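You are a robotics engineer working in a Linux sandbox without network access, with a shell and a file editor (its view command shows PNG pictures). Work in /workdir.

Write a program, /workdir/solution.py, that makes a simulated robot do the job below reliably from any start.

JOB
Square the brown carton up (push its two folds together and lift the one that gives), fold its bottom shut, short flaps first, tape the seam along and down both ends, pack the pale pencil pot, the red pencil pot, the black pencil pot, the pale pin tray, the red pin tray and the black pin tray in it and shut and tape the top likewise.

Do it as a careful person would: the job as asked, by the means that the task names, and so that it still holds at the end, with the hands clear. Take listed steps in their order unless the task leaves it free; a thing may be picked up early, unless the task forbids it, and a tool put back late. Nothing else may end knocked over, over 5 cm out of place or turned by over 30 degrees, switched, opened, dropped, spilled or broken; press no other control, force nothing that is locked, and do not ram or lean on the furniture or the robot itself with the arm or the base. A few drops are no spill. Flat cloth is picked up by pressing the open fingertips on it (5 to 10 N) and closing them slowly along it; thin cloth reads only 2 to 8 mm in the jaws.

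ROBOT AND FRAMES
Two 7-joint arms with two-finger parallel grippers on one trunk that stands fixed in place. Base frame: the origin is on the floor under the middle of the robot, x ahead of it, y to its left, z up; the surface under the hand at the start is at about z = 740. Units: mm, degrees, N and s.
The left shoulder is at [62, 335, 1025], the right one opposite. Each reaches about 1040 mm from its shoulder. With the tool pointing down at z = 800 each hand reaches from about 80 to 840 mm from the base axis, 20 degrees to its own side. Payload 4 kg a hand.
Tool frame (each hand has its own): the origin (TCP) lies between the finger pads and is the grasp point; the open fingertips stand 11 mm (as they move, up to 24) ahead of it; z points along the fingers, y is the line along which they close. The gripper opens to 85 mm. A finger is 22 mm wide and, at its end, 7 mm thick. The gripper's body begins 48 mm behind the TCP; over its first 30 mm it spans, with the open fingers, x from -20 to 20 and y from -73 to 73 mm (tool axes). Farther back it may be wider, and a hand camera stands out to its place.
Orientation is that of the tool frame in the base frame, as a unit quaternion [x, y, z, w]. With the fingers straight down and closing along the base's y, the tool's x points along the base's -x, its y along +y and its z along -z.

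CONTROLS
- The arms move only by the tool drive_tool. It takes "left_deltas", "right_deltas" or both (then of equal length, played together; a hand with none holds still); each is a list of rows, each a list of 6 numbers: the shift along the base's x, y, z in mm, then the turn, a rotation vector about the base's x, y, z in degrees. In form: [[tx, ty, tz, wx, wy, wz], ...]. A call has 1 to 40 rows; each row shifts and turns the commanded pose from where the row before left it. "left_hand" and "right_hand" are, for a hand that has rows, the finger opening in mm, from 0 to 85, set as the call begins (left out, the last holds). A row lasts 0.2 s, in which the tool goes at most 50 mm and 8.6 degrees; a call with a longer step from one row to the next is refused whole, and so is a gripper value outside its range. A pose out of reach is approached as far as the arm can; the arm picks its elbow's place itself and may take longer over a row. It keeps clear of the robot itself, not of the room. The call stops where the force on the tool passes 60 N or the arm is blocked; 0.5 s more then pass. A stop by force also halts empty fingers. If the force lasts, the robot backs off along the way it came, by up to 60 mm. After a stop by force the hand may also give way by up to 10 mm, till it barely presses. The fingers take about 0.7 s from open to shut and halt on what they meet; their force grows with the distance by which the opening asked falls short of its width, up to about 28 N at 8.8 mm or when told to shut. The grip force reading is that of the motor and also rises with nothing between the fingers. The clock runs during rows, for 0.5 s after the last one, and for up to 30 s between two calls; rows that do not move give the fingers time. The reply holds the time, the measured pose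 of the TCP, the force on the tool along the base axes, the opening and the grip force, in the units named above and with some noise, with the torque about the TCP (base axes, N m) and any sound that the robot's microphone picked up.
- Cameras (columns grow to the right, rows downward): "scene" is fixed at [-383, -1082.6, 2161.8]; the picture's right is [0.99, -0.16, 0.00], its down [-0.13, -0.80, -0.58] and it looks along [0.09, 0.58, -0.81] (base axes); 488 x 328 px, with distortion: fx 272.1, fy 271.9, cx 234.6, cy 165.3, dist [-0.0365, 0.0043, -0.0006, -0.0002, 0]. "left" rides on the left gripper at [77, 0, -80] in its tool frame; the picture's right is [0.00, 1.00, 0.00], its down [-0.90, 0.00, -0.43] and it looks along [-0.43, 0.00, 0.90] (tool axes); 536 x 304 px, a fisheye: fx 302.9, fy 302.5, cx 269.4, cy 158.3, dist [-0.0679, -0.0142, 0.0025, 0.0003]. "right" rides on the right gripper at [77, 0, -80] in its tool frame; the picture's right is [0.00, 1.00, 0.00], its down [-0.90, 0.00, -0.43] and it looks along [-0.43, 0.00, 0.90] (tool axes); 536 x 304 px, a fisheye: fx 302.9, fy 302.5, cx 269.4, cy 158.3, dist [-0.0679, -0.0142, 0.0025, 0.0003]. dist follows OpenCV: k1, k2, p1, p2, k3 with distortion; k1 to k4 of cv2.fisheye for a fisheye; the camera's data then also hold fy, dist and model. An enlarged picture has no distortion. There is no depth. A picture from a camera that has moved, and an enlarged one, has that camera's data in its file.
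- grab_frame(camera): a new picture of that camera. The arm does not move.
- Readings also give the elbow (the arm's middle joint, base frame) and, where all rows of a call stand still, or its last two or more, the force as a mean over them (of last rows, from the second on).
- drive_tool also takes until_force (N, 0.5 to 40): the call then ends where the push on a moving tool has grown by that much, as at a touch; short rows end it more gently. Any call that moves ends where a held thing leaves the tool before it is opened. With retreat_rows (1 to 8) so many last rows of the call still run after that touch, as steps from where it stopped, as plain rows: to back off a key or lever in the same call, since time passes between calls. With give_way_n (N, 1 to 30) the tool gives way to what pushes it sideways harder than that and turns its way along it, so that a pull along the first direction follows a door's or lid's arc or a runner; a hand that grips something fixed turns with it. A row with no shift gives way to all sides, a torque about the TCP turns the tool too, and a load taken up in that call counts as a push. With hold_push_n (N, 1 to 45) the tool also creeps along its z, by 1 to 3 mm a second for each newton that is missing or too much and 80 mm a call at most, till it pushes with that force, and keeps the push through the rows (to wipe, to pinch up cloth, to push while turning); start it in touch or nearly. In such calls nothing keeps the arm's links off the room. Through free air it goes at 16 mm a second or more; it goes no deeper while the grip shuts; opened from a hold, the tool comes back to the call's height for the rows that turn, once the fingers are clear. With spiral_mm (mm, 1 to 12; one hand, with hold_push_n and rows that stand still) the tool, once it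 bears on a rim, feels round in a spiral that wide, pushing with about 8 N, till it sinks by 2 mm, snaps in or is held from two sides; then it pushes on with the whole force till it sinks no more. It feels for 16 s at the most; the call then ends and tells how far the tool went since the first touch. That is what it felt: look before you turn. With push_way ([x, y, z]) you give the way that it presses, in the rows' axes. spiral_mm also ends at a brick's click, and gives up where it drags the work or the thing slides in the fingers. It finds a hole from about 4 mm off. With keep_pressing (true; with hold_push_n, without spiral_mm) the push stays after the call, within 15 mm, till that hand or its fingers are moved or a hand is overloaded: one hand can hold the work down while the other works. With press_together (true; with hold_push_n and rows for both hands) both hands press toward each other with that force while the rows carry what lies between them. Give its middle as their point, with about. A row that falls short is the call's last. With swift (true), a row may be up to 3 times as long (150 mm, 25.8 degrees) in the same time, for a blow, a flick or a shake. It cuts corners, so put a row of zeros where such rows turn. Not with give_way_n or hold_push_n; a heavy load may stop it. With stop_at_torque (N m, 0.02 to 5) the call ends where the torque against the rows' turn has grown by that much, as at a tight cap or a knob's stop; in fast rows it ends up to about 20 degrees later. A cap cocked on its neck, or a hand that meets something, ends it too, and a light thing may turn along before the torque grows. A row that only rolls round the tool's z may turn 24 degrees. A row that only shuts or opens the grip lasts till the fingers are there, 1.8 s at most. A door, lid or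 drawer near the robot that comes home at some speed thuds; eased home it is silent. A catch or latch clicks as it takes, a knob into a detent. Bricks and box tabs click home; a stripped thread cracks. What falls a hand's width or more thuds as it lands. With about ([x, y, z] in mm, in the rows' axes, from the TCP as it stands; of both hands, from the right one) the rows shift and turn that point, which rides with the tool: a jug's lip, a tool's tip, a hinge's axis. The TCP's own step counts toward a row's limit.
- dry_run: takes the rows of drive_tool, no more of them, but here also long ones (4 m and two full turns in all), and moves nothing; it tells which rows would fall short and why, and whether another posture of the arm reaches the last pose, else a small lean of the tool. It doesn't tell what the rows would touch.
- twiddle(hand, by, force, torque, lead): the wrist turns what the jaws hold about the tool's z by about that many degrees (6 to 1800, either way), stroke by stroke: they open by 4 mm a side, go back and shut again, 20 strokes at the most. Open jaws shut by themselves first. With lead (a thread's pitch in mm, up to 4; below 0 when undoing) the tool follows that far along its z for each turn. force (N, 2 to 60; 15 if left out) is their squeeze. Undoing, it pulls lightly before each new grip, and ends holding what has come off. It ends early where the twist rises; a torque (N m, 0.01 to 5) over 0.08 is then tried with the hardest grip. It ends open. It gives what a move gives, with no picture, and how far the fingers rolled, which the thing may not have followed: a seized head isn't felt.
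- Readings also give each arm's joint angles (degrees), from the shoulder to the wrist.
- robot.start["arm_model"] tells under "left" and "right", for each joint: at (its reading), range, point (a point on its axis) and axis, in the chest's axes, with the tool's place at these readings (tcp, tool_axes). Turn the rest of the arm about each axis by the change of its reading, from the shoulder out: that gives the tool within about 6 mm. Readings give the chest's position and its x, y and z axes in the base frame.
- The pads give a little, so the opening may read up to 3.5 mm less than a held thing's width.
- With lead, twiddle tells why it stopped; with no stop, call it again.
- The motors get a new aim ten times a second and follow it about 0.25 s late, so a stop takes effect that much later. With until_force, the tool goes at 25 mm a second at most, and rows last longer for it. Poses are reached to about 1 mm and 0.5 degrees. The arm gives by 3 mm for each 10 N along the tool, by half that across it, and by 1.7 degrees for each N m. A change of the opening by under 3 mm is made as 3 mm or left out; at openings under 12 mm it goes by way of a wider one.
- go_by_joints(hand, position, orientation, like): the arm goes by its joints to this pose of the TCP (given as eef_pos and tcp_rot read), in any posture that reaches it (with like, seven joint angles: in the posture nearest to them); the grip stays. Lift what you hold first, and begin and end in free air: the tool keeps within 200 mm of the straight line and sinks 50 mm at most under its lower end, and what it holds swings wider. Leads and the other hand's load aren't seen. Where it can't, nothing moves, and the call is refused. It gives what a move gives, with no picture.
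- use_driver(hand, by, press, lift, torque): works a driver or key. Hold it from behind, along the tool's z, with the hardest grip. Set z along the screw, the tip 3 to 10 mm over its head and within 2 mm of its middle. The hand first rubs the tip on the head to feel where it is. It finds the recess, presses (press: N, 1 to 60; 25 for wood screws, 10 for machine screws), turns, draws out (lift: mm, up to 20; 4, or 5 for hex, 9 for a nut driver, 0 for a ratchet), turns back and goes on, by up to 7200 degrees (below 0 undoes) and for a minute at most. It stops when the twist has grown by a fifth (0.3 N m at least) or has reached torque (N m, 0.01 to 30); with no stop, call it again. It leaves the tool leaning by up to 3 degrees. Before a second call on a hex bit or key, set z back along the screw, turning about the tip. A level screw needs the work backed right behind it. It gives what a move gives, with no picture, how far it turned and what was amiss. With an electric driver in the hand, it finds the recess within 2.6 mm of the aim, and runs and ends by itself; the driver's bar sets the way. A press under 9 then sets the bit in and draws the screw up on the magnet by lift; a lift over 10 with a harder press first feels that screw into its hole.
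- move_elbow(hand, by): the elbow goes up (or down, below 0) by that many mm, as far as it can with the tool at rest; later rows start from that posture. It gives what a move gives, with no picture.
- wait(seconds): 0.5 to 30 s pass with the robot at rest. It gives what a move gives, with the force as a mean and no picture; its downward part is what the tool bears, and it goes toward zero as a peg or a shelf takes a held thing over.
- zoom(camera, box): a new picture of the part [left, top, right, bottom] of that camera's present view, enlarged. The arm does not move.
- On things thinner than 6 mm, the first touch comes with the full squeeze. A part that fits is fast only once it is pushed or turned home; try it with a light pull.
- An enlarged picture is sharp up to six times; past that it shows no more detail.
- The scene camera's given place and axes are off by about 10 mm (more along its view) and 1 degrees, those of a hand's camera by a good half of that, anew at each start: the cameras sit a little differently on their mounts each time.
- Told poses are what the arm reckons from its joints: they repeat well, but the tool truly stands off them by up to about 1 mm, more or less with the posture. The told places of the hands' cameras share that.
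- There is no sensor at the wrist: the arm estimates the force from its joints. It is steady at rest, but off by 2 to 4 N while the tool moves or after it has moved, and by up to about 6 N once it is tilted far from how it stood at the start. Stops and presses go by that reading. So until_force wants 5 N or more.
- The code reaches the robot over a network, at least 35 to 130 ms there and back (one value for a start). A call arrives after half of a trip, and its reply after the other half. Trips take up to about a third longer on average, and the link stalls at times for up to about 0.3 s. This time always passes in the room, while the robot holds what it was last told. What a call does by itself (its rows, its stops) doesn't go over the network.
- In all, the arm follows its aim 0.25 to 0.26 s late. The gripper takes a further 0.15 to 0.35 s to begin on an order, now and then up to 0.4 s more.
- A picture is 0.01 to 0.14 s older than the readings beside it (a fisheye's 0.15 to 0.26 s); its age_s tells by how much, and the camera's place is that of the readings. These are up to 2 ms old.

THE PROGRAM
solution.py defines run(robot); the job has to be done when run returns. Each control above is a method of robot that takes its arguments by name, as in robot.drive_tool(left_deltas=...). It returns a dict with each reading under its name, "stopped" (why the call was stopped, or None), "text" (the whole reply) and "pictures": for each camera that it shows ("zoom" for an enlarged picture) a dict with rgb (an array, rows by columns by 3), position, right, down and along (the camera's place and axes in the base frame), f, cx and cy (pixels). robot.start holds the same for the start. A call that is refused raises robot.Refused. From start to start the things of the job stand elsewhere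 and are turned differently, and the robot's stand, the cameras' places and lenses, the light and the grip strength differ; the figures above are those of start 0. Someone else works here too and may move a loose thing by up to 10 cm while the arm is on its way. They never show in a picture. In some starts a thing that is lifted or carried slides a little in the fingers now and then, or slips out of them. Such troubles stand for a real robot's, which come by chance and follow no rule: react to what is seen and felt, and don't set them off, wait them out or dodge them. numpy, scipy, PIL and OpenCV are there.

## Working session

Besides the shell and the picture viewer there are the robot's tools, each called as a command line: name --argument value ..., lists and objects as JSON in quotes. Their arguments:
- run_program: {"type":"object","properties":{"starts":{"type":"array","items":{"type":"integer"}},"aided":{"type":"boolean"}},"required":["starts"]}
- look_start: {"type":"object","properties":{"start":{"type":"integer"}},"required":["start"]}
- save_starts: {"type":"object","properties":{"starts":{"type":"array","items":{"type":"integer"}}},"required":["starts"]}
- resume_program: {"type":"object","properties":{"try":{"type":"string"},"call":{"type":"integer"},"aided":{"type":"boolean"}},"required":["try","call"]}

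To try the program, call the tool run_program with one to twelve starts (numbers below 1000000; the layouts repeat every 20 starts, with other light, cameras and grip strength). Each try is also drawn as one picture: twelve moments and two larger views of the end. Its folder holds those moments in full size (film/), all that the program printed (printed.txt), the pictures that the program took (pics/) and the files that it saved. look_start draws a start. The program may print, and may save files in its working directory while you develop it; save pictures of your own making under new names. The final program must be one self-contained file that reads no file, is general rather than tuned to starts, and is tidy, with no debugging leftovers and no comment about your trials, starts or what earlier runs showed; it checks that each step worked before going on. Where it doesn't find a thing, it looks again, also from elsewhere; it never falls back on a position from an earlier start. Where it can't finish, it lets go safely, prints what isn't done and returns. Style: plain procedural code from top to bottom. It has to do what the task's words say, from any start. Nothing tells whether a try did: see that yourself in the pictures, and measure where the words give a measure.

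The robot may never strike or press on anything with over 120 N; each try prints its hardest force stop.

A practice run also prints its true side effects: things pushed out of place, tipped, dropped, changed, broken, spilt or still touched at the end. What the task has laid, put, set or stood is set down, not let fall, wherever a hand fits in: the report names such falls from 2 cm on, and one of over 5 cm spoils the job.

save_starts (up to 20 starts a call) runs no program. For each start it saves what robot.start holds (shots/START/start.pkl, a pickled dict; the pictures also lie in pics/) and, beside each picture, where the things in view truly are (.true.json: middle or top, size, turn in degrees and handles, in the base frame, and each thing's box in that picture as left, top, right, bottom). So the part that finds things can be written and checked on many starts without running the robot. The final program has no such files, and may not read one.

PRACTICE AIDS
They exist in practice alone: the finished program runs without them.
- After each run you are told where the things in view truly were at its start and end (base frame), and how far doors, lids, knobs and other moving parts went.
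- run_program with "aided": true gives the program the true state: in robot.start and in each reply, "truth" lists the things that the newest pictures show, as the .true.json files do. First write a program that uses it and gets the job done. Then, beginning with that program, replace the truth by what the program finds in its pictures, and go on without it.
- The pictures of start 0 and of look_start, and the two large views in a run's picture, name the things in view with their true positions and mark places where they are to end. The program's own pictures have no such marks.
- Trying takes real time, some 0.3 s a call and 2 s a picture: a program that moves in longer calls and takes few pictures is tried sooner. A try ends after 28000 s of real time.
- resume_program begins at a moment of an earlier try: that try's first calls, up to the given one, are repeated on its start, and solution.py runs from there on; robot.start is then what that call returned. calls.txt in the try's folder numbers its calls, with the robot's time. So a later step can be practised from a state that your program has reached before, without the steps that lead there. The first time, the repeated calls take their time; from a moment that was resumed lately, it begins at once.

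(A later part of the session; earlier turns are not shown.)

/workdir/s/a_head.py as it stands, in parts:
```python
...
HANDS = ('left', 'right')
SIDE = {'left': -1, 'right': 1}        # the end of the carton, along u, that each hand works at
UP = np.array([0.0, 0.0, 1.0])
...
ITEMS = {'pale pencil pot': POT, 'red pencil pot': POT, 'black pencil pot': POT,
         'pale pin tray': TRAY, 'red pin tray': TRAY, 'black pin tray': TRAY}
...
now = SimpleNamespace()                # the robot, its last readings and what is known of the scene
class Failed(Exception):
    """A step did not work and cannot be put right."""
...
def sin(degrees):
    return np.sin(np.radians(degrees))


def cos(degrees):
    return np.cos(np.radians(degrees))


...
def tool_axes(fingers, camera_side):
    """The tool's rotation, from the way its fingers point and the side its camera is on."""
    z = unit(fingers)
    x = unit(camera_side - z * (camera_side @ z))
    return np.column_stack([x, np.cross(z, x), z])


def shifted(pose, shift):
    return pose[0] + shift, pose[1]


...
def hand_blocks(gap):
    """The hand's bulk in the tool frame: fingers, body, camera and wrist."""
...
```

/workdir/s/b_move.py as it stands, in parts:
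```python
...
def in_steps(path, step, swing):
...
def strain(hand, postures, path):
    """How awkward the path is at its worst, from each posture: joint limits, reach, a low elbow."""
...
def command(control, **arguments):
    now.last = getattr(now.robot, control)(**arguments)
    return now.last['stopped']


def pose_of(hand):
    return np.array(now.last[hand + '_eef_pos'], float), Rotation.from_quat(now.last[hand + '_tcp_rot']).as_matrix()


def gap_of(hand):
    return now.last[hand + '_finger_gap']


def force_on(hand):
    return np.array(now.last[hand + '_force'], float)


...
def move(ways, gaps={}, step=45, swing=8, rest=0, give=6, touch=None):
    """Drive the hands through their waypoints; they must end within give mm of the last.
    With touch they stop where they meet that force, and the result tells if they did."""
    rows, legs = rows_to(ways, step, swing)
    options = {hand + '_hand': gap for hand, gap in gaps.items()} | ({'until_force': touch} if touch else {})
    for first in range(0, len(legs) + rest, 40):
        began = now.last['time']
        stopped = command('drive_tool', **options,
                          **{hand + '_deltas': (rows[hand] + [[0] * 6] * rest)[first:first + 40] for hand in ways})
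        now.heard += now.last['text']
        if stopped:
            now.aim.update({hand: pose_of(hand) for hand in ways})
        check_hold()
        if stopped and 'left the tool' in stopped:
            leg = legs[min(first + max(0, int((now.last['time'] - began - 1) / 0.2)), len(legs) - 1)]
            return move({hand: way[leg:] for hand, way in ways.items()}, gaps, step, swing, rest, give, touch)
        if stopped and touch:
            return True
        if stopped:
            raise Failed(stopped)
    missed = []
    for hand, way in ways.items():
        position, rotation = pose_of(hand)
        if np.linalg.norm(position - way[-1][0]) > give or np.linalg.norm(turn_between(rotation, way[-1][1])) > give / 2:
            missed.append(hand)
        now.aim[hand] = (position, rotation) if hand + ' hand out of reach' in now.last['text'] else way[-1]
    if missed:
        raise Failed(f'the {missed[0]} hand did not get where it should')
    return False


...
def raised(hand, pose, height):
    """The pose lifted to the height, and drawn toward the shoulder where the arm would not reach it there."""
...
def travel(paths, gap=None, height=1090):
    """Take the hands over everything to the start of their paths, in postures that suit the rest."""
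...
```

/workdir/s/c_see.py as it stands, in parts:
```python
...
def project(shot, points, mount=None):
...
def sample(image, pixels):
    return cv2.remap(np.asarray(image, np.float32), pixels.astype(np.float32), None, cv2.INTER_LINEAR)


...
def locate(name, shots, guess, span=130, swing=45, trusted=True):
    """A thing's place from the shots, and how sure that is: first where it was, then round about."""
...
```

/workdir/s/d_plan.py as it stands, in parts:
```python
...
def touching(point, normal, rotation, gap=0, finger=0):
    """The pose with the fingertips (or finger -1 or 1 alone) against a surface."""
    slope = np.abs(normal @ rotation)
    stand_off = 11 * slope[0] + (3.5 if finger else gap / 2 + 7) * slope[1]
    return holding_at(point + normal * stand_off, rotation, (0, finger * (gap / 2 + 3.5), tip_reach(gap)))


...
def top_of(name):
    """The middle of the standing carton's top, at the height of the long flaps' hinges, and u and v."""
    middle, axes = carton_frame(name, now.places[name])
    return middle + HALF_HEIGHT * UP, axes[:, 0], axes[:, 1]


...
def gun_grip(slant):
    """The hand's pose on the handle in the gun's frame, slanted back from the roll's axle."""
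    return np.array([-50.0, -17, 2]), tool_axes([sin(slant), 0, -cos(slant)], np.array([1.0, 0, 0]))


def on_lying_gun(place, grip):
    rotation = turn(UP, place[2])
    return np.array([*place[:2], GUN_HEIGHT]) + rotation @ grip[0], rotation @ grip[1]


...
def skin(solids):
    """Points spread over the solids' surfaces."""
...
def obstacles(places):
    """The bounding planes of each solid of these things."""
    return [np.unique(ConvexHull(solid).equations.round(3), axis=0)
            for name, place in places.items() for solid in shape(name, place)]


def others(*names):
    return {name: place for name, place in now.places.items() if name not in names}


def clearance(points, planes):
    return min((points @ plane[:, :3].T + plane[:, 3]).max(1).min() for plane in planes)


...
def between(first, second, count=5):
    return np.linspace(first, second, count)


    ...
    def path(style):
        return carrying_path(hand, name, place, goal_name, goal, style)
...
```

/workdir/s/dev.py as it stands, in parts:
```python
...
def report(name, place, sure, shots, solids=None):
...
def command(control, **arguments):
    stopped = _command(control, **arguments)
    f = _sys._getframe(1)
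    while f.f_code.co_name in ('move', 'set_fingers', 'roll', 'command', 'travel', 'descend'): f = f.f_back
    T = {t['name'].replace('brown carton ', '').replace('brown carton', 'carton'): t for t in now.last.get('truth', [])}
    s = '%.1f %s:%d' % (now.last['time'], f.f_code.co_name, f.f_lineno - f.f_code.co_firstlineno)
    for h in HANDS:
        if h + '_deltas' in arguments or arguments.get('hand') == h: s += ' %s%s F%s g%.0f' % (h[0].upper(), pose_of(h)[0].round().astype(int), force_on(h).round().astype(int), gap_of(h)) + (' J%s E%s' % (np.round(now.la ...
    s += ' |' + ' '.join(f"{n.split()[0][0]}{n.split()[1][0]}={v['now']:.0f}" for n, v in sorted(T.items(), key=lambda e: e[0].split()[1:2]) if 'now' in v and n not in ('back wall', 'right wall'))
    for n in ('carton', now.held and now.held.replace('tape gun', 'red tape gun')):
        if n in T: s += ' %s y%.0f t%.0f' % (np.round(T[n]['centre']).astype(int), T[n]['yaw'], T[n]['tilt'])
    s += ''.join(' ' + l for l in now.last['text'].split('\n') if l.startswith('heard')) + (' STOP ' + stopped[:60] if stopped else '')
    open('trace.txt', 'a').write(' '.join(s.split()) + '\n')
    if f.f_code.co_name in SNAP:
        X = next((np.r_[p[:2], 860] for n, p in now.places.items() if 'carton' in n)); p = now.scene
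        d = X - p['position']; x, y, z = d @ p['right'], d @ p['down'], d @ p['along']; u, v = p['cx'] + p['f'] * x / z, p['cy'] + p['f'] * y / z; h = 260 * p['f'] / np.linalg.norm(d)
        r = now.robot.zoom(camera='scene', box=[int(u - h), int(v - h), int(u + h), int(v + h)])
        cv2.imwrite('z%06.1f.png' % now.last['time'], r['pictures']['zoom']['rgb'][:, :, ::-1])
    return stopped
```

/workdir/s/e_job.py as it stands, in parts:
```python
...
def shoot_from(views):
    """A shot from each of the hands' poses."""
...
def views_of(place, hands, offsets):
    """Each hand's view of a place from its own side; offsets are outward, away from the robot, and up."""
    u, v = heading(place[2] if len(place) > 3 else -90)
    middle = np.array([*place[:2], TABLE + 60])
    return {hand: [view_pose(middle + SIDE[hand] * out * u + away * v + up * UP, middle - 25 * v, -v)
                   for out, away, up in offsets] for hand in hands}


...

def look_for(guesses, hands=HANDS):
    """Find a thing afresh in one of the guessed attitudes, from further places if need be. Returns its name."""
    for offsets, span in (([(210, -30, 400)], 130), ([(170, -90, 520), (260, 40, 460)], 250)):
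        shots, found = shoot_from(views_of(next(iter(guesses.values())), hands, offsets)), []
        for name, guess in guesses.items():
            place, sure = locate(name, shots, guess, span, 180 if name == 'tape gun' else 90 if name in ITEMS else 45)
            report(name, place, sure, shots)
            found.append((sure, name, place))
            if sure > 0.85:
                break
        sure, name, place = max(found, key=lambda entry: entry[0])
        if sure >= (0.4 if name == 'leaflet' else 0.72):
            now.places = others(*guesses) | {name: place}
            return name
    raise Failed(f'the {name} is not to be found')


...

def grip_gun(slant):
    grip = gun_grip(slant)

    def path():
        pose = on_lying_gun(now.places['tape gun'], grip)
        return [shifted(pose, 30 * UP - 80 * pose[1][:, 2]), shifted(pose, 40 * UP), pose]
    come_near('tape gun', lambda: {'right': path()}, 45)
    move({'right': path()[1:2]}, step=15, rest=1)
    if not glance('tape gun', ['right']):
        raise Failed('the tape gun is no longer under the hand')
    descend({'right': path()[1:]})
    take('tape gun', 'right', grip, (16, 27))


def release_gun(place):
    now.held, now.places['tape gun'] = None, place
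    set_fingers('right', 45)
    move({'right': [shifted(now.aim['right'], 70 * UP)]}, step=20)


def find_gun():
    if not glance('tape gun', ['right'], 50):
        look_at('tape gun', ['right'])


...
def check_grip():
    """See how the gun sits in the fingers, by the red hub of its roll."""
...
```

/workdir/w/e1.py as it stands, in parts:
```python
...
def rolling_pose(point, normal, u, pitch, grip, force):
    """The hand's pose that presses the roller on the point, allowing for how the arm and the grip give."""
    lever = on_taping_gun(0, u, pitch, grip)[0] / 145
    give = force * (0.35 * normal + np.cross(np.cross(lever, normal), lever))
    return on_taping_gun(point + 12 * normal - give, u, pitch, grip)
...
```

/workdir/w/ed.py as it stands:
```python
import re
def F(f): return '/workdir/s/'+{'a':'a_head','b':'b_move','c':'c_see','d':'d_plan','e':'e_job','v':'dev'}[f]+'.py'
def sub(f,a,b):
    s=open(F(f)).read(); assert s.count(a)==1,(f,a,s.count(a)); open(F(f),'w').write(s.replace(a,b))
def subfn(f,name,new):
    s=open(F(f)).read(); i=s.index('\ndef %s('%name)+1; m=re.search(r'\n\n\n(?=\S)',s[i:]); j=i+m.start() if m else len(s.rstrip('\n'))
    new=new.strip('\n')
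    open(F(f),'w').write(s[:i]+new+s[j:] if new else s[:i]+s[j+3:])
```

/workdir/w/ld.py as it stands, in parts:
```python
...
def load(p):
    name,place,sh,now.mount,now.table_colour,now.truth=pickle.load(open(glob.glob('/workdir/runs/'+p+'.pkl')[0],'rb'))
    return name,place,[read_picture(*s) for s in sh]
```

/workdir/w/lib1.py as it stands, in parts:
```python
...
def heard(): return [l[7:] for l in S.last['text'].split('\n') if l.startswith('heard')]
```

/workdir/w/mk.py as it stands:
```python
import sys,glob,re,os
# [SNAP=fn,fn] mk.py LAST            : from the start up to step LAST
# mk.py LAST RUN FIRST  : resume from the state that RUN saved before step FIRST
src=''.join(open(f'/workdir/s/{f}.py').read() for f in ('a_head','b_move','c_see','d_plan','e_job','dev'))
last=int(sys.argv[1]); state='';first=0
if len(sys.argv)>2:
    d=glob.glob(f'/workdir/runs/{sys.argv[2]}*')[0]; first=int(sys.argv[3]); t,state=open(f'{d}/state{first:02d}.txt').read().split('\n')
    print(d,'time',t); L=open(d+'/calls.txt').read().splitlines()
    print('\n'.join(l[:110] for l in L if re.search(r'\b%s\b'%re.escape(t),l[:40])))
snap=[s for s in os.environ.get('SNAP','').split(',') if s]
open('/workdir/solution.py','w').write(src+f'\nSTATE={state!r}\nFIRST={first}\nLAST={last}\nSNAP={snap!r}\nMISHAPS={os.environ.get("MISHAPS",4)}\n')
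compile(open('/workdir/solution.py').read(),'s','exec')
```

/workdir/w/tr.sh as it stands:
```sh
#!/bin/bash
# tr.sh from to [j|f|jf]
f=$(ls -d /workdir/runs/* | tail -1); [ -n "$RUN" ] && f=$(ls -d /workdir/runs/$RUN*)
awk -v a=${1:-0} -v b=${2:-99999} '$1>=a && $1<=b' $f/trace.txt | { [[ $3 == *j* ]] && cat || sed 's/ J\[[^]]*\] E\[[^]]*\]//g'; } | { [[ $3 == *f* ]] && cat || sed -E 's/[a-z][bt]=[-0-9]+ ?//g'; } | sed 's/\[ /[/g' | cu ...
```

```bash
cd /workdir; RUN=062 w/tr.sh 269 284 | cut -c1-200; RUN=062 w/tr.sh 305 346 j| cut -c1-150;  cut -c1-230 runs/061_start4/log.txt | head -20; RUN=061_start4 w/tr.sh 60 150 j | cut -c1-250 | tail -22
```

```text
269.8 tape_seam:33 R[430 -463 1079] F[1 -1 4] g22 |lw=89 [338 -346 869] y-83 t90 [430 -453 1028] y100 t89 heard: rip, rip, rip
271.4 tape_seam:34 L[409 -270 952] F[0 -1 1] g85 |lw=89 [338 -346 869] y-83 t90 [430 -453 1028] y100 t88 STOP stopped in row 4 (left hand): the held thing left the tool;
272.6 tape_seam:34 L[410 -271 974] F[1 -1 1] g85 |lw=89 [338 -346 869] y-83 t90 [431 -453 1028] y100 t88
275.9 tape_seam:35 L[480 -254 951] F[0 -1 0] g0 |lw=89 [338 -346 869] y-83 t90 [431 -453 1028] y100 t88
277.9 tape_seam:36 L[481 -253 940] F[-2 3 19] g0 |lw=89 [340 -346 869] y-83 t90 [430 -453 1028] y100 t88
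283.4 tape_seam:37 R[399 -214 1081] F[-1 0 -2] g22 |lw=89 [340 -346 869] y-83 t90 [407 -261 1062] y-85 t90
305.2 tape_seam:46 R[369 27 993] F[-1 -1 -5] g22 J[-90 -48 -160 84 47 87 120] E[44 -14 1302] |lw=89 [340 -347 869] y-83 t90 [377 -24 985] y-85 t90 hea
307.0 tape_seam:48 L[479 -254 982] F[1 0 0] g0 J[22 58 -41 52 -11 62 -36] E[393 203 1249] |lw=89 [338 -347 869] y-83 t90 [377 -24 985] y-85 t90
308.5 tape_seam:49 L[480 -104 1142] F[0 -3 0] g0 J[6 42 -45 55 -16 80 -36] E[338 311 1340] |lw=89 [338 -347 869] y-83 t90 [378 -24 985] y-85 t90
311.4 tape_seam:50 R[409 -273 1202] F[0 0 -8] g22 J[-81 19 -143 109 60 86 130] E[65 -467 1423] |lw=89 [338 -347 869] y-83 t90 [415 -311 1168] y-86 t89
312.2 put_gun_down:2 R[408 -272 1202] F[1 0 -7] g22 J[-80 19 -143 109 60 86 130] E[66 -465 1424] |lw=89 [338 -347 869] y-83 t90 [414 -310 1169] y-87 t
319.1 change_posture:3 R[429 -504 1241] F[-2 2 -7] g22 J[-146 42 -120 137 45 -17 84] E[-180 -475 1339] |lw=89 [338 -347 869] y-83 t90 [469 -475 1223] 
323.4 change_posture:3 R[441 -619 1260] F[-3 0 -4] g22 J[-120 27 -60 124 76 -69 15] E[-40 -486 1403] |lw=89 [338 -347 869] y-83 t90 [475 -583 1279] y4
329.2 change_posture:3 R[451 -735 1200] F[-1 1 -7] g22 J[-65 31 11 56 125 -98 -87] E[146 -530 1385] |lw=89 [338 -347 869] y-83 t90 [490 -698 1198] y24
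331.7 put_gun_down:2 R[451 -735 881] F[0 1 -5] g22 J[-64 48 10 88 117 -70 -47] E[189 -615 1306] |lw=89 [338 -347 869] y-83 t90 [490 -699 880] y24 t1
333.7 put_gun_down:5 R[449 -737 786] F[-2 2 -6] g22 J[-65 57 9 89 113 -64 -38] E[203 -654 1252] |lw=89 [338 -347 869] y-83 t90 [489 -701 783] y23 t0
335.9 put_gun_down:6 R[450 -736 772] F[-1 1 -4] g22 J[-65 59 9 89 112 -63 -37] E[206 -660 1241] |lw=89 [338 -347 869] y-83 t90 [489 -701 769] y23 t0 S
338.4 release_gun:2 R[450 -736 772] F[-1 1 -1] g45 J[-65 59 9 89 112 -63 -37] E[206 -660 1241] |lw=89 [338 -347 869] y-83 t90
339.8 release_gun:3 R[450 -737 842] F[-2 0 -1] g45 J[-64 51 11 89 116 -67 -43] E[198 -628 1288] |lw=89 [338 -347 869] y-83 t90
341.9 shoot_from:2 L[479 -104 1142] F[0 -1 0] g0 J[6 42 -45 55 -16 80 -36] E[339 310 1340] R[449 -736 1090] F[-1 1 -1] g45 J[-62 32 14 73 125 -87 -72]
345.2 shoot_from:2 L[326 -115 1069] F[1 0 2] g85 J[55 5 -15 116 54 23 -130] E[86 303 1444] R[382 -574 1070] F[-1 2 2] g85 J[-52 28 20 85 137 -103 -107
0 find the things t 0.0
1 make room for the carton t 15.6
  40 tape gun [ 523.3 -501.    -1. ] 0.95 err [-0.7  1.  -0. ]
  42 tape gun [ 523.3 -501.1   -0.9] 0.99 err [-0.7  0.9  0.1]
  54 tape gun [ 524.  -539.5   13.6] 0.96 err [-0.   0.5  0.6]
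2 square the carton up t 54.1
  68 flat carton [ 401.6 -151.8  -73.1] 0.64 
  70 flat carton [ 399.3 -151.1  -73.3] 0.82 
  101 lying carton [ 407 -168  -73   13    0    2   -9    0    0    0    0   -1] 0.87 err [ 0.1  0.4 -0.6] bb=0 lb=0 rb=-0 bt=0 lt=0 rt=-0 lw=76
3 stand it bottom up t 101.0
  136 lying carton [ 406 -172  -73   14   -1    2   -5   -1   -1    4    1   -2] 0.90 err [-0.4 -3.6 -0.9] bb=0 lb=0 rb=-0 bt=0 lt=0 rt=-0 lw=76
!! 138 stand_bottom_up:1138>carry:1131>descend:274>move:268 the left hand did not get where it should left hand out of reach, approached as far as the arm can: row 5 (row 5: joint 1, 4 at its end (1 is at the shoulder); short by 6
!! 140 withdraw:1321>move:268 the right hand did not get where it should
!! 141 withdraw:1321>move:268 the right hand did not get where it should
!! 143 withdraw:1321>move:268 the right hand did not get where it should
!! 144 withdraw:1321>move:268 the right hand did not get where it should
!! 144 mishap:1429 
63.2 change_posture:3 L[345 48 1090] F[-1 2 1] g85 J[37 9 -6 89 -2 77 -149] E[113 297 1441] |lw=2
67.8 come_near:4 L[345 49 913] F[-2 1 -1] g50 J[37 19 -6 112 -2 44 -148] E[169 253 1424] R[463 -355 919] F[-1 -1 2] g50 J[-17 25 -9 102 -6 59 -62] E[225 -387 1408] |lw=2
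70.3 square_up:14 L[340 48 793] F[-1 2 1] g50 J[40 32 -4 120 -2 22 -148] E[236 189 1380] R[462 -353 799] F[-1 -1 0] g50 J[-16 37 -8 109 -6 39 -59] E[300 -403 1363] |lw=2 [381 -76 742] y-74 t0
73.1 square_up:17 L[340 50 764] F[-1 2 0] g50 J[40 37 -3 121 -2 17 -147] E[255 172 1362] R[459 -353 769] F[0 -2 2] g50 J[-16 40 -8 111 -6 34 -58] E[319 -408 1347] |lw=2 [381 -76 742] y-74 t0
74.9 square_up:18 L[341 42 763] F[-5 15 6] g50 J[42 37 -2 119 -3 20 -148] E[253 164 1359] R[458 -345 770] F[3 -16 0] g50 J[-14 40 -8 112 -7 32 -60] E[317 -400 1350] |lw=2 [379 -73 742] y-73 t0
83.5 square_up:19 L[365 -34 822] F[-2 3 -3] g50 J[21 35 -27 124 -7 0 -139] E[285 251 1372] R[437 -281 924] F[1 -3 4] g50 J[14 18 -1 110 12 52 -96] E[188 -304 1425] |lw=101 [403 -153 775] y-73 t18
87.6 square_up:19 L[381 -90 916] F[-2 2 -2] g50 J[28 26 -24 110 -5 21 -149] E[226 249 1403] R[434 -274 923] F[-2 -2 4] g50 J[5 18 -4 110 2 52 -83] E[191 -323 1425] |lw=135 [410 -181 821] y-73 t47
92.4 square_up:20 L[363 -28 769] F[-2 2 -1] g50 J[35 40 -12 118 -8 7 -142] E[281 180 1350] R[438 -284 925] F[1 -1 5] g50 J[18 18 0 111 18 52 -102] E[187 -294 1424] |lw=85 [401 -150 747] y-73 t3
94.2 square_up:21 L[352 10 772] F[-1 0 -1] g50 J[30 38 -15 125 -8 3 -140] E[284 207 1359] R[450 -322 923] F[-1 -1 2] g50 J[13 18 2 111 17 50 -96] E[191 -305 1424] |lw=76 [401 -150 742] y-73 t0
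96.4 shoot_from:2 L[350 11 1090] F[-1 2 1] g50 J[24 6 -19 95 -8 64 -146] E[102 318 1443] R[449 -322 1091] F[-2 -2 1] g50 J[13 9 1 90 14 80 -87] E[124 -321 1441] |lw=76 [401 -150 742] y-73 t0
100.0 shoot_from:2 L[297 -34 1107] F[0 1 -1] g85 J[41 -1 -34 108 35 51 -115] E[56 342 1445] R[389 -340 1107] F[0 -1 2] g85 J[53 -16 73 110 -22 70 38] E[-1 -427 1430] |lw=76 [401 -150 742] y-73 t0
101.0 shoot_from:5 L[297 -34 1107] F[0 1 -1] g85 J[41 -1 -34 108 35 51 -115] E[56 342 1445] R[389 -340 1107] F[0 -1 2] g85 J[53 -16 73 110 -22 70 38] E[-1 -426 1430] |lw=76 [401 -150 742] y-73 t0
112.2 come_near:4 L[297 -34 1107] F[0 1 -1] g85 J[41 -1 -34 108 35 51 -115] E[56 342 1445] R[389 -340 1107] F[0 -1 2] g85 J[53 -16 73 110 -22 70 38] E[-1 -426 1430] |lw=76
122.2 change_posture:3 L[362 -21 1090] F[-2 2 -2] g85 J[58 -7 11 129 -26 7 62] E[37 377 1442] |lw=76
132.8 change_posture:3 R[455 -313 1090] F[0 -2 0] g85 J[-75 48 -51 109 130 -74 38] E[135 -632 1308] |lw=76
136.1 come_near:4 L[363 -21 974] F[-2 0 0] g85 J[165 -22 109 144 -30 -30 74] E[209 356 1418] R[454 -313 975] F[0 -2 0] g85 J[-70 63 -44 110 136 -67 50] E[179 -682 1222] |lw=76
138.4 carry:12 L[364 -23 957] F[-1 1 0] g85 J[175 -21 122 145 -19 -31 64] E[208 328 1419] R[454 -314 951] F[0 0 0] g85 J[-70 66 -42 109 137 -66 52] E[186 -690 1202] |lw=76 [401 -150 742] y-73 t0
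139.8 withdraw:6 L[364 -22 987] F[-2 1 -1] g85 J[165 -14 114 142 -17 -21 59] E[155 341 1435] R[454 -314 982] F[0 -2 -2] g85 J[-71 62 -45 110 136 -67 49] E[175 -681 1227] |lw=76 [401 -150 742] y-73 t0
141.3 withdraw:6 L[364 -22 1017] F[-2 1 0] g85 J[144 -8 95 139 -12 -12 52] E[109 351 1442] R[454 -313 1011] F[0 0 0] g85 J[-72 58 -46 110 134 -69 46] E[165 -669 1251] |lw=76 [401 -150 742] y-73 t0
142.8 withdraw:6 L[364 -22 1046] F[0 1 -2] g85 J[109 -6 59 135 -18 -4 56] E[81 366 1444] R[454 -314 1041] F[0 -1 -1] g85 J[-72 54 -48 110 132 -71 44] E[155 -655 1274] |lw=76 [401 -150 742] y-73 t0
144.2 withdraw:6 L[364 -22 1076] F[-2 2 -2] g85 J[74 -6 26 130 -18 4 55] E[53 375 1443] R[454 -314 1072] F[0 -2 -1] g85 J[-74 51 -50 109 131 -73 40] E[143 -643 1294] |lw=76 [401 -150 742] y-73 t0
```

```bash
cd /workdir; cat w/p1.py; python3 - <<'EOF'
import pickle,numpy as np
L=pickle.load(open('/workdir/w/lay.pkl','rb')); print(type(L), type(L[0]))
for s in range(20):
    p=L[s][0] if isinstance(L[s],tuple) else L[s]
    try: print(s,*[np.round(p[n]).astype(int) for n in ('flat carton','tape gun','leaflet')])
    except Exception as e: print(e, L[s]); break
EOF
```

```text
import pickle,time,sys
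exec(''.join(open(f'/workdir/s/{f}.py').read() for f in ('a_head','b_move','c_see','d_plan')))
np.set_printoptions(precision=0,suppress=True,linewidth=200)
st=pickle.load(open('/workdir/shots/3/start.pkl','rb')); read_arms(st); L=pickle.load(open('/workdir/w/lay.pkl','rb'))
src=open('/workdir/w/v1.py').read().split("if __name__")[0]; exec(src[src.index('def tool_of'):]); import glob
def table_outline(shots):
    _,seen,grid=level_map(shots,'table',TABLE,(550,-200),800,8)
    n,lab,st,_=cv2.connectedComponentsWithStats(cv2.morphologyEx((seen>0.7).astype(np.uint8),cv2.MORPH_OPEN,np.ones((3,3))))
    big=np.isin(lab,1+np.nonzero(st[1:,4]>0.15*st[1:,4].max())[0])
    return ConvexHull(grid[big][:,:2]).equations,grid[big][:,:2]
for k in map(int,sys.argv[1:]):
    shots,tr=load(k); now.mount,now.places=pickle.load(open(f'/workdir/w/cal{k}.pkl','rb')); now.table_edges,pts=table_outline(shots)
    t0=time.time(); now.gun_home=now.places['tape gun']; p=parking_place(); print(k,'table',pts.min(0),pts.max(0),'park',p-now.gun_home,end=' '); now.places['tape gun']=p; t1=time.time()
    c=squaring_place(); print('drag',c-now.places.pop('flat carton'),end=' '); t2=time.time()
    now.places['lying carton']=carton_at(*c[:2]+18*heading(c[2])[0][:2],c[2]); now.places['lying carton'][3]=13
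    g,cost=work_place('lying carton','inverted carton'); print('inv',g[:3],'%.1f'%cost,end=' '); t3=time.time()
    del now.places['lying carton']; g[4:8]=90; now.places['inverted carton']=g
    g,cost=work_place('inverted carton','upright carton'); print('up',g[:3],'%.1f'%cost,'t',np.diff([t0,t1,t2,t3,time.time()]),flush=True)
<class 'dict'> <class 'dict'>
0 [ 452 -384 -105] [ 447 -703   24] [ 757 -368  -92]
1 [ 567 -302 -105] [ 545 -652   34] [ 855 -270  -84]
2 [ 481 -383 -107] [ 498 -690    9] [ 771 -364 -103]
3 [ 373 -235  -90] [ 392 -571   10] [ 707 -235  -90]
4 [ 403 -153  -74] [ 524 -502   -1] [ 732 -130  -83]
5 [ 373 -135  -90] [ 392 -471   10] [ 710 -135  -90]
6 [ 522 -208 -114] [ 577 -555   17] [ 846 -200  -76]
7 [ 372 -211  -73] [ 553 -546    9] [ 763 -166  -94]
8 [ 368 -292  -74] [ 486 -662   12] [ 689 -332  -90]
9 [ 435 -152  -70] [ 483 -405   14] [ 794 -194  -99]
10 [ 427 -142  -89] [ 561 -508    0] [737 -88 -94]
'tape gun' {'pale pencil pot': array([227., 113.,  98.]), 'red pencil pot': array([459.,  10., 152.]), 'black pencil pot': array([535., 145.,  62.]), 'pale pin tray': array([418., 167., 126.]), 'red pin tray': array([ 247.,  -26., -104.]), 'black pin tray': array([574.,  -9.,  -3.]), 'leaflet': array([ 707., -335.,  -90.]), 'flat carton': array([ 400.9681531 , -306.58531478,  -99.        ])}
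```

```bash
cd /workdir; cat > w/e2.py <<'EOF'
from ed import *
subfn('e','tape_seam','''
def tape_is_on(name):
    """Whether the tape shows all along the seam and well down both ends."""
    now.places[name][4:8] = 90
    look_for({name: now.places[name]}, HANDS, (300, -30, 350))
    top, u, v = top_of(name)
    shares = []
    for shot in now.shots:
        out = SIDE[shot.hand] * u
        for line in (top + between(0 * out, 100 * out, 20) + 2 * UP, top + 112 * out - between(10 * UP, 42 * UP, 10)):
            warm = sample(shot.warm, project(shot, line[:, None] + np.outer([-50, 0, 50], v)))
            shares.append(np.mean(warm[:, 1] - warm[:, [0, 2]].mean(1) > 0.13))
    report('tape', np.array(shares), 0, [])
    return min(shares) > 0.85


def lay_tape(name):
    """One strip: up the right end, along the seam and down the left end, where it is torn off."""
    top, u, v = top_of(name)

    def on_wall(end, height, force, stand_off=0):
        point = top + end * (111.5 + stand_off) * u + height * UP
        return rolling_pose(point, end * u, u, 122 if end > 0 else 26, now.grip, force)

    def on_top(along, pitch, force, stand_off=0):
        return rolling_pose(top + along * u + (2.5 + stand_off) * UP, UP, u, pitch, now.grip, force)

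    def roll(*poses, step=5):
        now.heard = ''
        move({'right': poses}, step=step, swing=4, rest=2, give=20)
        report('roll', None, now.heard.count('rip'), [])
        if gap_of('right') > 28:
            raise Failed('the tape gun has twisted in the fingers')

    def press(pose_at, normal):
        """Set the roller down with the force that lays tape. Returns the stand-off at which it has it."""
        free, stand_off = force_on('right'), 0
        for _ in range(4):
            roll(pose_at(stand_off), step=3)
            missing = 8 - (force_on('right') - free) @ normal
            if abs(missing) < 1.5:
                return stand_off
            stand_off -= 1.1 * np.clip(missing, -5, 5)
        raise Failed('the roller does not find the carton')

    way_in = [on_wall(1, 40, 0, 70), on_wall(1, -60, 8), on_top(0, 118, 8), on_top(0, 40, 8), on_wall(-1, -60, 8)]
    grip_gun(50, way_in)
    carry_gun(way_in)
    check_grip()
    straddle = touching(top - 60 * u + 1.5 * UP, UP, tool_axes(-UP * cos(35) + u * sin(35), UP), 85)
    steady = touching(top - 60 * u + 62 * v + 1.5 * UP, UP, tool_axes(0.9 * u - 0.55 * v - UP, v))
    travel({'left': [shifted(straddle, 90 * UP), straddle, shifted(straddle, 40 * UP), shifted(steady, 40 * UP), steady]}, 85)
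    move({'left': [shifted(straddle, -17 * UP)]}, step=7, give=25)

    move({'right': [on_wall(1, -60, 0, 20)]}, step=25)
    roll(on_wall(1, -60, 0, 7))
    stand_off = press(lambda s: on_wall(1, -60, 8, s), u)
    roll(on_wall(1, -6, 8, stand_off))
    roll(on_top(110, 120, 0, 6), on_top(104, 118, 0, 6), step=3)
    stand_off = press(lambda s: on_top(104, 118, 8, s), UP)
    roll(on_top(0, 118, 8, stand_off))

    move({'left': [shifted(straddle, 40 * UP)]}, step=10)
    move({'left': [shifted(steady, 40 * UP), shifted(steady, 8 * UP)]}, {'left': 0}, step=20)
    move({'left': [shifted(steady, -17 * UP)]}, step=4, give=25)
    roll(*[on_top(0, pitch, 2, stand_off) for pitch in np.linspace(118, 40, 12)], step=45)
    command('move_elbow', hand='right', by=200)
    check_grip()
    roll(on_top(0, 40, 8, stand_off), on_top(-106, 32, 8, stand_off))
    command('move_elbow', hand='right', by=200)
    roll(on_wall(-1, 6, 0, 5), on_wall(-1, 0, 0, 5), step=3)
    stand_off = press(lambda s: on_wall(-1, -8, 8, s - 2), -u)
    roll(on_wall(-1, -60, 8, stand_off - 2))
    roll(on_wall(-1, -40, 0, 95), step=8)

    move({'left': [shifted(steady, 40 * UP)]}, step=10)
    move({'left': [shifted(steady, 200 * UP + [0, 150, 0])]})
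    move({'right': [on_wall(-1, 50, 0, 60), on_top(0, 70, 0, 40), on_top(160, 110, 0, 40)]})
    put_gun_down()


def tape_seam(name):
    lay_tape(name)
    if not tape_is_on(name):
        raise Failed('the tape does not cover the seam and both ends')
''')
subfn('e','look_for','''
def look_for(guesses, hands=HANDS, offset=(210, -30, 400)):
    """Find a thing afresh in one of the guessed attitudes, from further places if need be. Returns its name."""
    for offsets, span in (([offset], 130), ([(170, -90, 520), (260, 40, 460)], 250)):
        now.shots, found = shoot_from(views_of(next(iter(guesses.values())), hands, offsets)), []
        for name, guess in guesses.items():
            place, sure = locate(name, now.shots, guess, span, 180 if name == 'tape gun' else 90 if name in ITEMS else 45)
            report(name, place, sure, now.shots)
            found.append((sure, name, place))
            if sure > 0.85:
                break
        sure, name, place = max(found, key=lambda entry: entry[0])
        if sure >= (0.4 if name == 'leaflet' else 0.72):
            now.places = others(*guesses) | {name: place}
            return name
    raise Failed(f'the {name} is not to be found')
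''')
sub('e','''def grip_gun(slant):''','''def grip_gun(slant, onward=[]):''')
sub('e','''lambda: {'right': path()}, 45)''','''lambda: {'right': path() + [shifted(path()[-1], 150 * UP)] + onward}, 45)''')
subfn('e','put_gun_down','''
def carry_gun(path):
    """Take the gun to the start of the path, no higher than the things in between ask for."""
    planes, bulk = obstacles(others('tape gun')), skin(now.load + hand_blocks(22))

    def way(height):
        return [raised('right', now.aim['right'], height), raised('right', path[0], height), path[0]]

    def room(height):
        return clearance(np.vstack([bulk @ r.T + p for p, r in in_steps(way(height), 30, 10)]), planes)
    height = next((height for height in (860, 940, 1020, 1100) if room(height) > 20), 1200)
    report('height', None, height, [])
    if strain('right', np.array([now.last['right_joint angles']]), [now.aim['right']] + way(height) + path)[0] < 15:
        move({'right': way(height)}, step=30, swing=6, rest=1)
    else:
        travel({'right': path}, height=1200)


def put_gun_down():
    place = now.places['tape gun']
    carry_gun([shifted(on_lying_gun(place, now.grip), rise * UP) for rise in (80, 0)])
    check_grip()
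    pose = on_lying_gun(place, now.grip)
    move({'right': [shifted(pose, 15 * UP)]}, step=20)
    move({'right': [shifted(pose, -4 * UP)]}, step=3, rest=1, touch=7)
    release_gun(place)
    find_gun()
''')
sub('b','''        if stopped:
            now.aim.update({hand: pose_of(hand) for hand in ways})
''','''        if stopped:
            now.aim.update({hand: pose_of(hand) for hand in (ways if 'left the tool' in stopped else HANDS)})
''')
sub('b','''        now.aim[hand] = (position, rotation) if hand + ' hand out of reach' in now.last['text'] else way[-1]
''','''        now.aim[hand] = (position, rotation) if hand in missed or 'out of reach' in now.last['text'] else way[-1]
''')
sub('v',"""        if h + '_deltas' in arguments or arguments.get('hand') == h:""","""        if h + '_deltas' in arguments or arguments.get('hand') == h or stopped:""")
sub('v',"""('move', 'set_fingers', 'roll', 'command', 'travel', 'descend')""","""('move', 'set_fingers', 'roll', 'command', 'travel', 'descend', 'press')""")
EOF
cd w; python3 e2.py; cd ..; MISHAPS=1 python3 w/mk.py 6 061_start2 5
```

```text
/workdir/runs/061_start2 time 238.7
78 238.7 s drive_tool
```

resume_program --try "061_start2" --call 78 --aided true

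```text
start 2: the program ran to its end; ended at 388 s after 61 calls; force stops 0; side effects: none; picture: runs/063_start2/film.png
truly, at the start (base frame, mm): brown carton middle [504.0, -306.0, 742.0], turned -107.0 degrees; pale pencil pot middle [535.0, -93.0, 775.0], turned 177.0 degrees; brown carton inside top [464.0, -294.0, 823.0], turned -107.0 degrees; red pencil pot middle [612.0, -90.0, 775.0], turned -3.0 degrees; black pencil pot middle [374.0, 14.0, 775.0], turned -6.0 degrees; pale pin tray middle [432.0, -80.0, 757.0], turned -145.0 degrees; red pin tray middle [495.0, 113.0, 757.0], turned 23.0 degrees; black pin tray middle [646.0, 167.0, 757.0], turned 43.0 degrees; brown carton left bottom flap middle [432.0, -253.0, 748.0], turned to 0.0 degrees (shut 90.0, open 0.0); brown carton left wall middle [513.0, -277.0, 748.0], turned to 2.0 degrees (shut 90.0, open 0.0); brown carton front bottom flap middle [419.0, -280.0, 742.0], turned to 0.0 degrees (shut 90.0, open 0.0); brown carton left top flap middle [594.0, -301.0, 748.0], turned to 0.0 degrees (shut 90.0, open 0.0); brown carton front top flap middle [590.0, -331.0, 742.0], turned to 0.0 degrees (shut 90.0, open 0.0); brown carton back bottom flap middle [374.0, -434.0, 751.0], turned to 0.0 degrees (shut 90.0, open 0.0); brown carton back wall middle [459.0, -459.0, 751.0], turned to 178.0 degrees (shut 90.0, open 0.0); brown carton back top flap middle [544.0, -484.0, 751.0], turned to 0.0 degrees (shut 90.0, open 0.0)
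truly, at the end (base frame, mm): brown carton middle [333.0, -350.0, 869.0], turned -80.0 degrees; pale pencil pot middle [535.0, -93.0, 775.0], turned 177.0 degrees; brown carton inside top [413.0, -335.0, 911.0], turned -80.0 degrees; red pencil pot middle [612.0, -90.0, 775.0], turned -3.0 degrees; black pencil pot middle [374.0, 14.0, 775.0], turned -6.0 degrees; pale pin tray middle [432.0, -80.0, 757.0], turned -145.0 degrees; red pin tray middle [495.0, 113.0, 757.0], turned 23.0 degrees; black pin tray middle [646.0, 167.0, 757.0], turned 43.0 degrees; brown carton right bottom flap middle [427.0, -406.0, 913.0], turned to 89.8 degrees (shut 90.0, open 0.0); brown carton left bottom flap middle [401.0, -266.0, 913.0], turned to 89.8 degrees (shut 90.0, open 0.0); brown carton right wall middle [434.0, -446.0, 869.0], turned to 89.3 degrees (shut 90.0, open 0.0); brown carton left wall middle [394.0, -226.0, 869.0], turned to 89.3 degrees (shut 90.0, open 0.0); brown carton front bottom flap middle [373.0, -342.0, 917.0], turned to 90.1 degrees (shut 90.0, open 0.0); brown carton back bottom flap middle [454.0, -330.0, 917.0], turned to 90.1 degrees (shut 90.0, open 0.0); brown carton right top flap middle [434.0, -446.0, 784.0], turned to -0.0 degrees (shut 90.0, open 0.0); brown carton left top flap middle [394.0, -226.0, 784.0], turned to 0.0 degrees (shut 90.0, open 0.0)
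truly, parts that move: brown carton left bottom flap turns from 90 (shut) to 0 (open) degrees: 0 at the start, 0 to 93.9 on the way, 89.8 at the end; brown carton left wall turns from 90 (shut) to 0 (open) degrees: 2 at the start, 2 to 134.3 on the way, 89.3 at the end; brown carton front bottom flap turns from 90 (shut) to 0 (open) degrees: 0 at the start, 0 to 90.5 on the way, 90.1 at the end; brown carton left top flap turns from 90 (shut) to 0 (open) degrees: 0 at the start, 0 to 0 on the way, 0 at the end; brown carton front top flap turns from 90 (shut) to 0 (open) degrees: 0 at the start, 0 to 2.7 on the way, 0.6 at the end; brown carton back bottom flap turns from 90 (shut) to 0 (open) degrees: 0 at the start, -4.7 to 90.3 on the way, 90.1 at the end; brown carton back wall turns from 90 (shut) to 0 (open) degrees: 178 at the start, 45.7 to 178 on the way, 90.7 at the end; brown carton back top flap turns from 90 (shut) to 0 (open) degrees: 0 at the start, -1.1 to 1.6 on the way, 1.1 at the end
```

```bash
cd /workdir; d=$(ls -d runs/*|tail -1); cut -c1-150 $d/log.txt; w/tr.sh | grep -E "carry_gun|STOP|change" | cut -c1-200; ls $d/v*carton*png
```

```text
5 tape its bottom t 238.7
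  254 tape gun [ 498.2 -728.8   10.1] 0.91 err [-0.8  1.2  1.1]
  256 tape gun [ 498.7 -729.2   10.5] 0.92 err [-0.3  0.8  1.5]
  262 height  860.00 F [ 1.7 -1.2  0.3] [-0.6  0.3 -0.2]
  283 grip [ 0.5 -0.2  3.5  0.4  0.4 -0.5] 1.00 true centre [ 0.2 -0.8  3. ] handle [-0.  -0.7  2.5]
  295 roll  0.00 F [-1.3  1.3 18.8] [-0.8 -0.5 -5.3]
  298 roll  0.00 F [-1.4  1.7 19. ] [ 2.3 -9.6 -5.1]
  301 roll  2.00 F [-1.8  3.7 19.7] [ 1.1 -8.4 -6.9]
  304 roll  1.00 F [-0.8  2.6 18.1] [ 0.8  0.2 -4.3]
  307 roll  0.00 F [-0.7  2.3 18.1] [0.5 0.2 3.2]
  312 roll  3.00 F [-0.6  2.1 18. ] [ 0.2 -1.5  3.2]
  326 roll  1.00 F [-1.3  0.7 19.2] [-0.3 -0.3  2.2]
  327 grip [ 0.6 -0.2 -0.5 -0.1  0.7 -0.7] 1.00 true centre [ 1.2 -1.9  2.8] handle [ 0.2 -0.   2.2]
  333 roll  4.00 F [-1.2  0.  19. ] [-0.4  3.8 -4. ]
  338 roll  0.00 F [-0.9  0.1 19. ] [-0.5 -0.8 -2.6]
  340 roll  0.00 F [-1.  -0.2 18.8] [-0.4  2.8 -4.1]
  341 roll  0.00 F [ 0.  -2.1 18.1] [-1.1  5.9 -3.8]
  344 roll  1.00 F [-0.1 -2.6 18.1] [-1.9  6.2 -3.5]
  348 roll  0.00 F [-0.2 -2.2 18.4] [ 0.  -0.6 -3.5]
  356 height  1100.00 F [-0.6 -2.9  2.7] [-0.2 -0.3 -5.6]
  373 grip [-1.8  0.  -1.1 -0.3  0.5  0.1] 1.00 true centre [-0.3 -0.4  1.4] handle [-1.4  0.6  1.3]
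  382 tape gun [ 498.2 -729.4   10.6] 0.92 err [0.2 0.6 0.6]
  388 inverted carton [ 415 -334  -80    1   90   90   89   88    0    0    3    2] 0.98 err [0.8 1.6 0. ] lb=90 fb=90 bb=90 rb=90 rt=-0 lt=0 lw=89
  388 tape [1. 1. 1. 1.] 0.00 
251.8 change_posture:3 R[390 -765 1090] F[0 -1 1] g85 |lw=89 [332 -348 869] y-80 t90
264.5 carry_gun:14 R[453 -754 1200] F[-1 -1 -4] g22 |lw=89 [332 -348 869] y-80 t90 [498 -729 1197] y11 t0
270.6 change_posture:3 R[456 -729 1260] F[-1 -1 -4] g22 |lw=89 [332 -348 869] y-80 t90 [505 -717 1246] y15 t85
274.6 change_posture:3 R[460 -704 1240] F[0 0 -4] g22 |lw=89 [332 -348 869] y-80 t90 [502 -720 1214] y-5 t128
278.6 change_posture:3 R[462 -679 1260] F[0 0 -4] g22 |lw=89 [332 -348 869] y-80 t90 [500 -673 1223] y27 t119
281.7 change_posture:3 R[466 -654 1200] F[-1 0 -4] g22 |lw=89 [332 -348 869] y-80 t90 [505 -645 1165] y34 t130
283.3 carry_gun:14 R[466 -652 1102] F[-1 0 -4] g22 |lw=89 [332 -348 869] y-80 t90 [505 -644 1067] y34 t130
313.7 lay_tape:46 L[402 -268 951] F[1 -2 0] g85 R[430 -459 1079] F[-1 -1 -4] g22 |lw=89 [332 -348 869] y-80 t90 [430 -448 1028] y101 t89 STOP stopped in row 4 (left hand): the held thing left the tool
358.3 carry_gun:14 R[453 -586 1203] F[0 1 -4] g22 |lw=89 [333 -350 869] y-80 t90 [455 -582 1151] y101 t89
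364.3 change_posture:3 R[454 -670 1241] F[0 1 -4] g22 |lw=89 [333 -350 869] y-80 t90 [498 -690 1220] y-35 t75
370.7 change_posture:3 R[454 -756 1199] F[0 0 -4] g22 |lw=89 [333 -350 869] y-80 t90 [500 -730 1197] y9 t1
373.2 carry_gun:14 R[454 -755 854] F[1 -1 -5] g22 |lw=89 [333 -350 869] y-80 t90 [500 -729 852] y10 t1
runs/063_start2/v007_inverted_carton.png
```

```bash
cd /workdir; w/tr.sh 305 345 | cut -c1-170; grep -n "" runs/063_start2/calls.txt | sed -n '/31[0-9]\.[0-9] s/p' | cut -c1-200
```

```text
306.6 lay_tape:43 R[446 -561 1079] F[0 0 3] g22 |lw=89 [332 -348 869] y-80 t90 [447 -551 1028] y101 t89
311.8 lay_tape:44 R[430 -459 1079] F[0 -2 3] g22 |lw=89 [332 -348 869] y-80 t90 [430 -448 1028] y101 t89 heard: rip, rip, rip
313.7 lay_tape:46 L[402 -268 951] F[1 -2 0] g85 R[430 -459 1079] F[-1 -1 -4] g22 |lw=89 [332 -348 869] y-80 t90 [430 -448 1028] y101 t89 STOP stopped in row 4 (left hand)
314.8 lay_tape:46 L[402 -269 974] F[-1 -2 -1] g85 |lw=89 [332 -348 869] y-80 t90 [430 -448 1028] y101 t89
318.2 lay_tape:47 L[470 -249 951] F[0 -2 3] g0 |lw=89 [332 -348 869] y-80 t90 [430 -448 1028] y101 t89
320.1 lay_tape:48 L[471 -249 938] F[-2 1 19] g0 |lw=89 [333 -348 869] y-80 t90 [430 -448 1028] y101 t89
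325.7 lay_tape:49 R[387 -209 1082] F[0 0 2] g22 |lw=89 [333 -348 869] y-80 t90 [397 -257 1062] y-81 t90 heard: rip
326.6 lay_tape:50 R[387 -210 1081] F[0 0 2] g22 |lw=89 [333 -348 869] y-80 t90 [397 -257 1061] y-81 t90
333.3 lay_tape:52 R[365 -79 1051] F[0 4 -4] g22 |lw=89 [333 -348 869] y-80 t90 [376 -129 1035] y-81 t89 heard: rip, rip, rip, rip
334.2 lay_tape:53 R[365 -79 1051] F[0 4 -4] g22 |lw=89 [333 -348 869] y-80 t90 [376 -129 1035] y-81 t89
337.9 lay_tape:54 R[361 -52 1033] F[0 -1 -3] g22 |lw=89 [333 -348 869] y-80 t90 [372 -103 1024] y-81 t90
339.9 lay_tape:55 R[362 -65 1032] F[0 3 -4] g22 |lw=89 [333 -348 869] y-80 t90 [373 -116 1022] y-81 t90
341.2 lay_tape:55 R[363 -68 1032] F[-1 6 -4] g22 |lw=89 [334 -350 869] y-80 t90 [374 -119 1021] y-81 t90
344.4 lay_tape:56 R[363 -69 981] F[-2 6 -4] g22 |lw=89 [334 -351 869] y-80 t90 [374 -120 970] y-81 t90 heard: rip
103:103 311.8 s drive_tool
104:104 313.7 s drive_tool
105:105 314.8 s drive_tool
106:106 318.2 s drive_tool
```

```bash
cd /workdir; cat > w/e3.py <<'EOF'
from ed import *
sub('e','''    way_in = [on_wall''','''    now.grip = gun_grip(50)
    way_in = [on_wall''')
sub('e',"u * sin(35), UP), 85)","u * sin(35), UP), 80)")
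sub('e',"shifted(steady, 40 * UP), steady]}, 85)","shifted(steady, 40 * UP), steady]}, 80)")
sub('e',"move({'left': [shifted(straddle, 40 * UP)]}, step=10)","move({'left': [shifted(straddle, 40 * UP)]}, {'left': 85}, step=10)")
sub('e',"on_top(-106, 32, 8, stand_off))","on_top(-101, 32, 8, stand_off))")
sub('e',"roll(on_wall(-1, 6, 0, 5), on_wall(-1, 0, 0, 5), step=3)","roll(on_wall(-1, 8, 0, 2), on_wall(-1, 0, 0, 2), step=3)")
sub('e',"on_wall(-1, -8, 8, s - 2), -u)","on_wall(-1, -8, 8, s - 6), -u)")
sub('e',"roll(on_wall(-1, -60, 8, stand_off - 2))","roll(on_wall(-1, -58, 8, stand_off - 6))")
EOF
cd w; python3 e3.py; cd ..; cat w/v1.py | head -30; ls w/cal*.pkl | wc -l
```

```text
import sys,pickle,glob,time
exec(open('/workdir/s/a_head.py').read()+open('/workdir/s/c_see.py').read())
np.set_printoptions(precision=1,suppress=True,linewidth=200)
def tool_of(p):
    R=np.column_stack([p['right'],p['down'],p['along']])@CAMERA_AXES.T; return p['position']-R@CAMERA_AT,R
def load(k):
    d=glob.glob(f'/workdir/runs/03[45]_start{k}')[0]; now.table_colour={}; now.mount={h:np.zeros(6) for h in HANDS}; shots=[]; T={}
    for i in range(4):
        P={h:pickle.load(open(f'{d}/{h}_{i}.pkl','rb')) for h in HANDS}
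        for h in HANDS:
            shots.append(read_picture(h,P[h][0],{g:(tool_of(P[g][0]),85.2) for g in HANDS}))
            for t in P[h][1]['truth']: T[t['name']]=t
    tr={n:np.r_[T[n]['centre'][:2],T[n]['yaw']] for n in list(ITEMS)+['leaflet','red tape gun'] if n in T}
    if 'red tape gun' in tr: tr['tape gun']=tr.pop('red tape gun')
    a,b=np.array(T['brown carton left wall']['centre']),np.array(T['brown carton back wall']['centre'])
    tr['flat carton']=np.r_[(a+(b-a)*110/190)[:2],np.degrees(np.arctan2(*(b-a)[1::-1]))]
    return shots,tr
def err(n,p,t):
    d=p[:3]-t; per=90 if 'pot' in n else 360 if 'gun' in n else 180; d[2]=(d[2]+per/2)%per-per/2; return d
def draw(shot,things,scale=2):
    im=cv2.resize(shot.picture['rgb'][:,:,::-1],None,fx=scale,fy=scale,interpolation=cv2.INTER_CUBIC)
    im[cv2.resize(shot.clear,None,fx=scale,fy=scale)<0.5,0]=160
    for s in things:
        w,n=outline(s,shot); px=project(shot,w@np.vstack(s))
        for q in px: cv2.circle(im,tuple(((q+0.5)*scale-0.5).round().astype(int).tolist()),1,(0,255,255),-1)
    return im
START={'flat carton':((470,-260,-90),260,45),'tape gun':((480,-550,0),250,60),'leaflet':((740,-240,-90),260,36)}
for n in ITEMS: START[n]=((480,140,0),380,45 if 'pot' in n else 90)
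if __name__=='__main__':
  for k in map(int,sys.argv[1:]):
14
```

View /workdir/runs/063_start2/v007_inverted_carton.png

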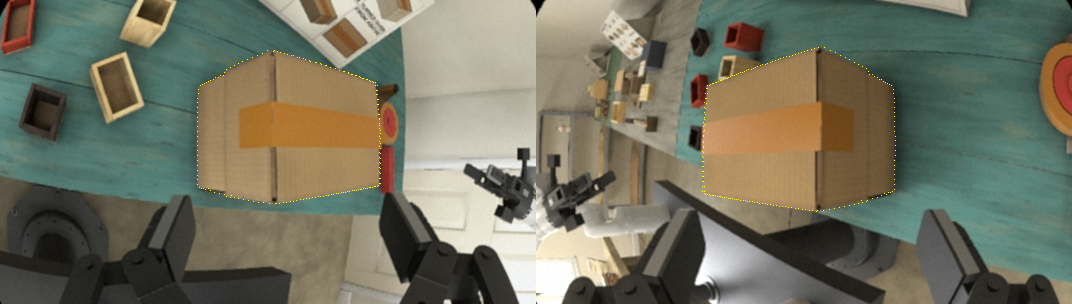

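```bash
cd /workdir; ls w/cal*.pkl | tr '\n' ' '; SNAP=fold_long,spread_long_flaps MISHAPS=2 python3 w/mk.py 18 063_start2 6
```

```text
w/cal0.pkl w/cal1.pkl w/cal10.pkl w/cal13.pkl w/cal16.pkl w/cal18.pkl w/cal2.pkl w/cal3.pkl w/cal4.pkl w/cal5.pkl w/cal6.pkl w/cal7.pkl w/cal8.pkl w/cal9.pkl /workdir/runs/063_start2 time 388.3
133 388.3 s drive_tool
```

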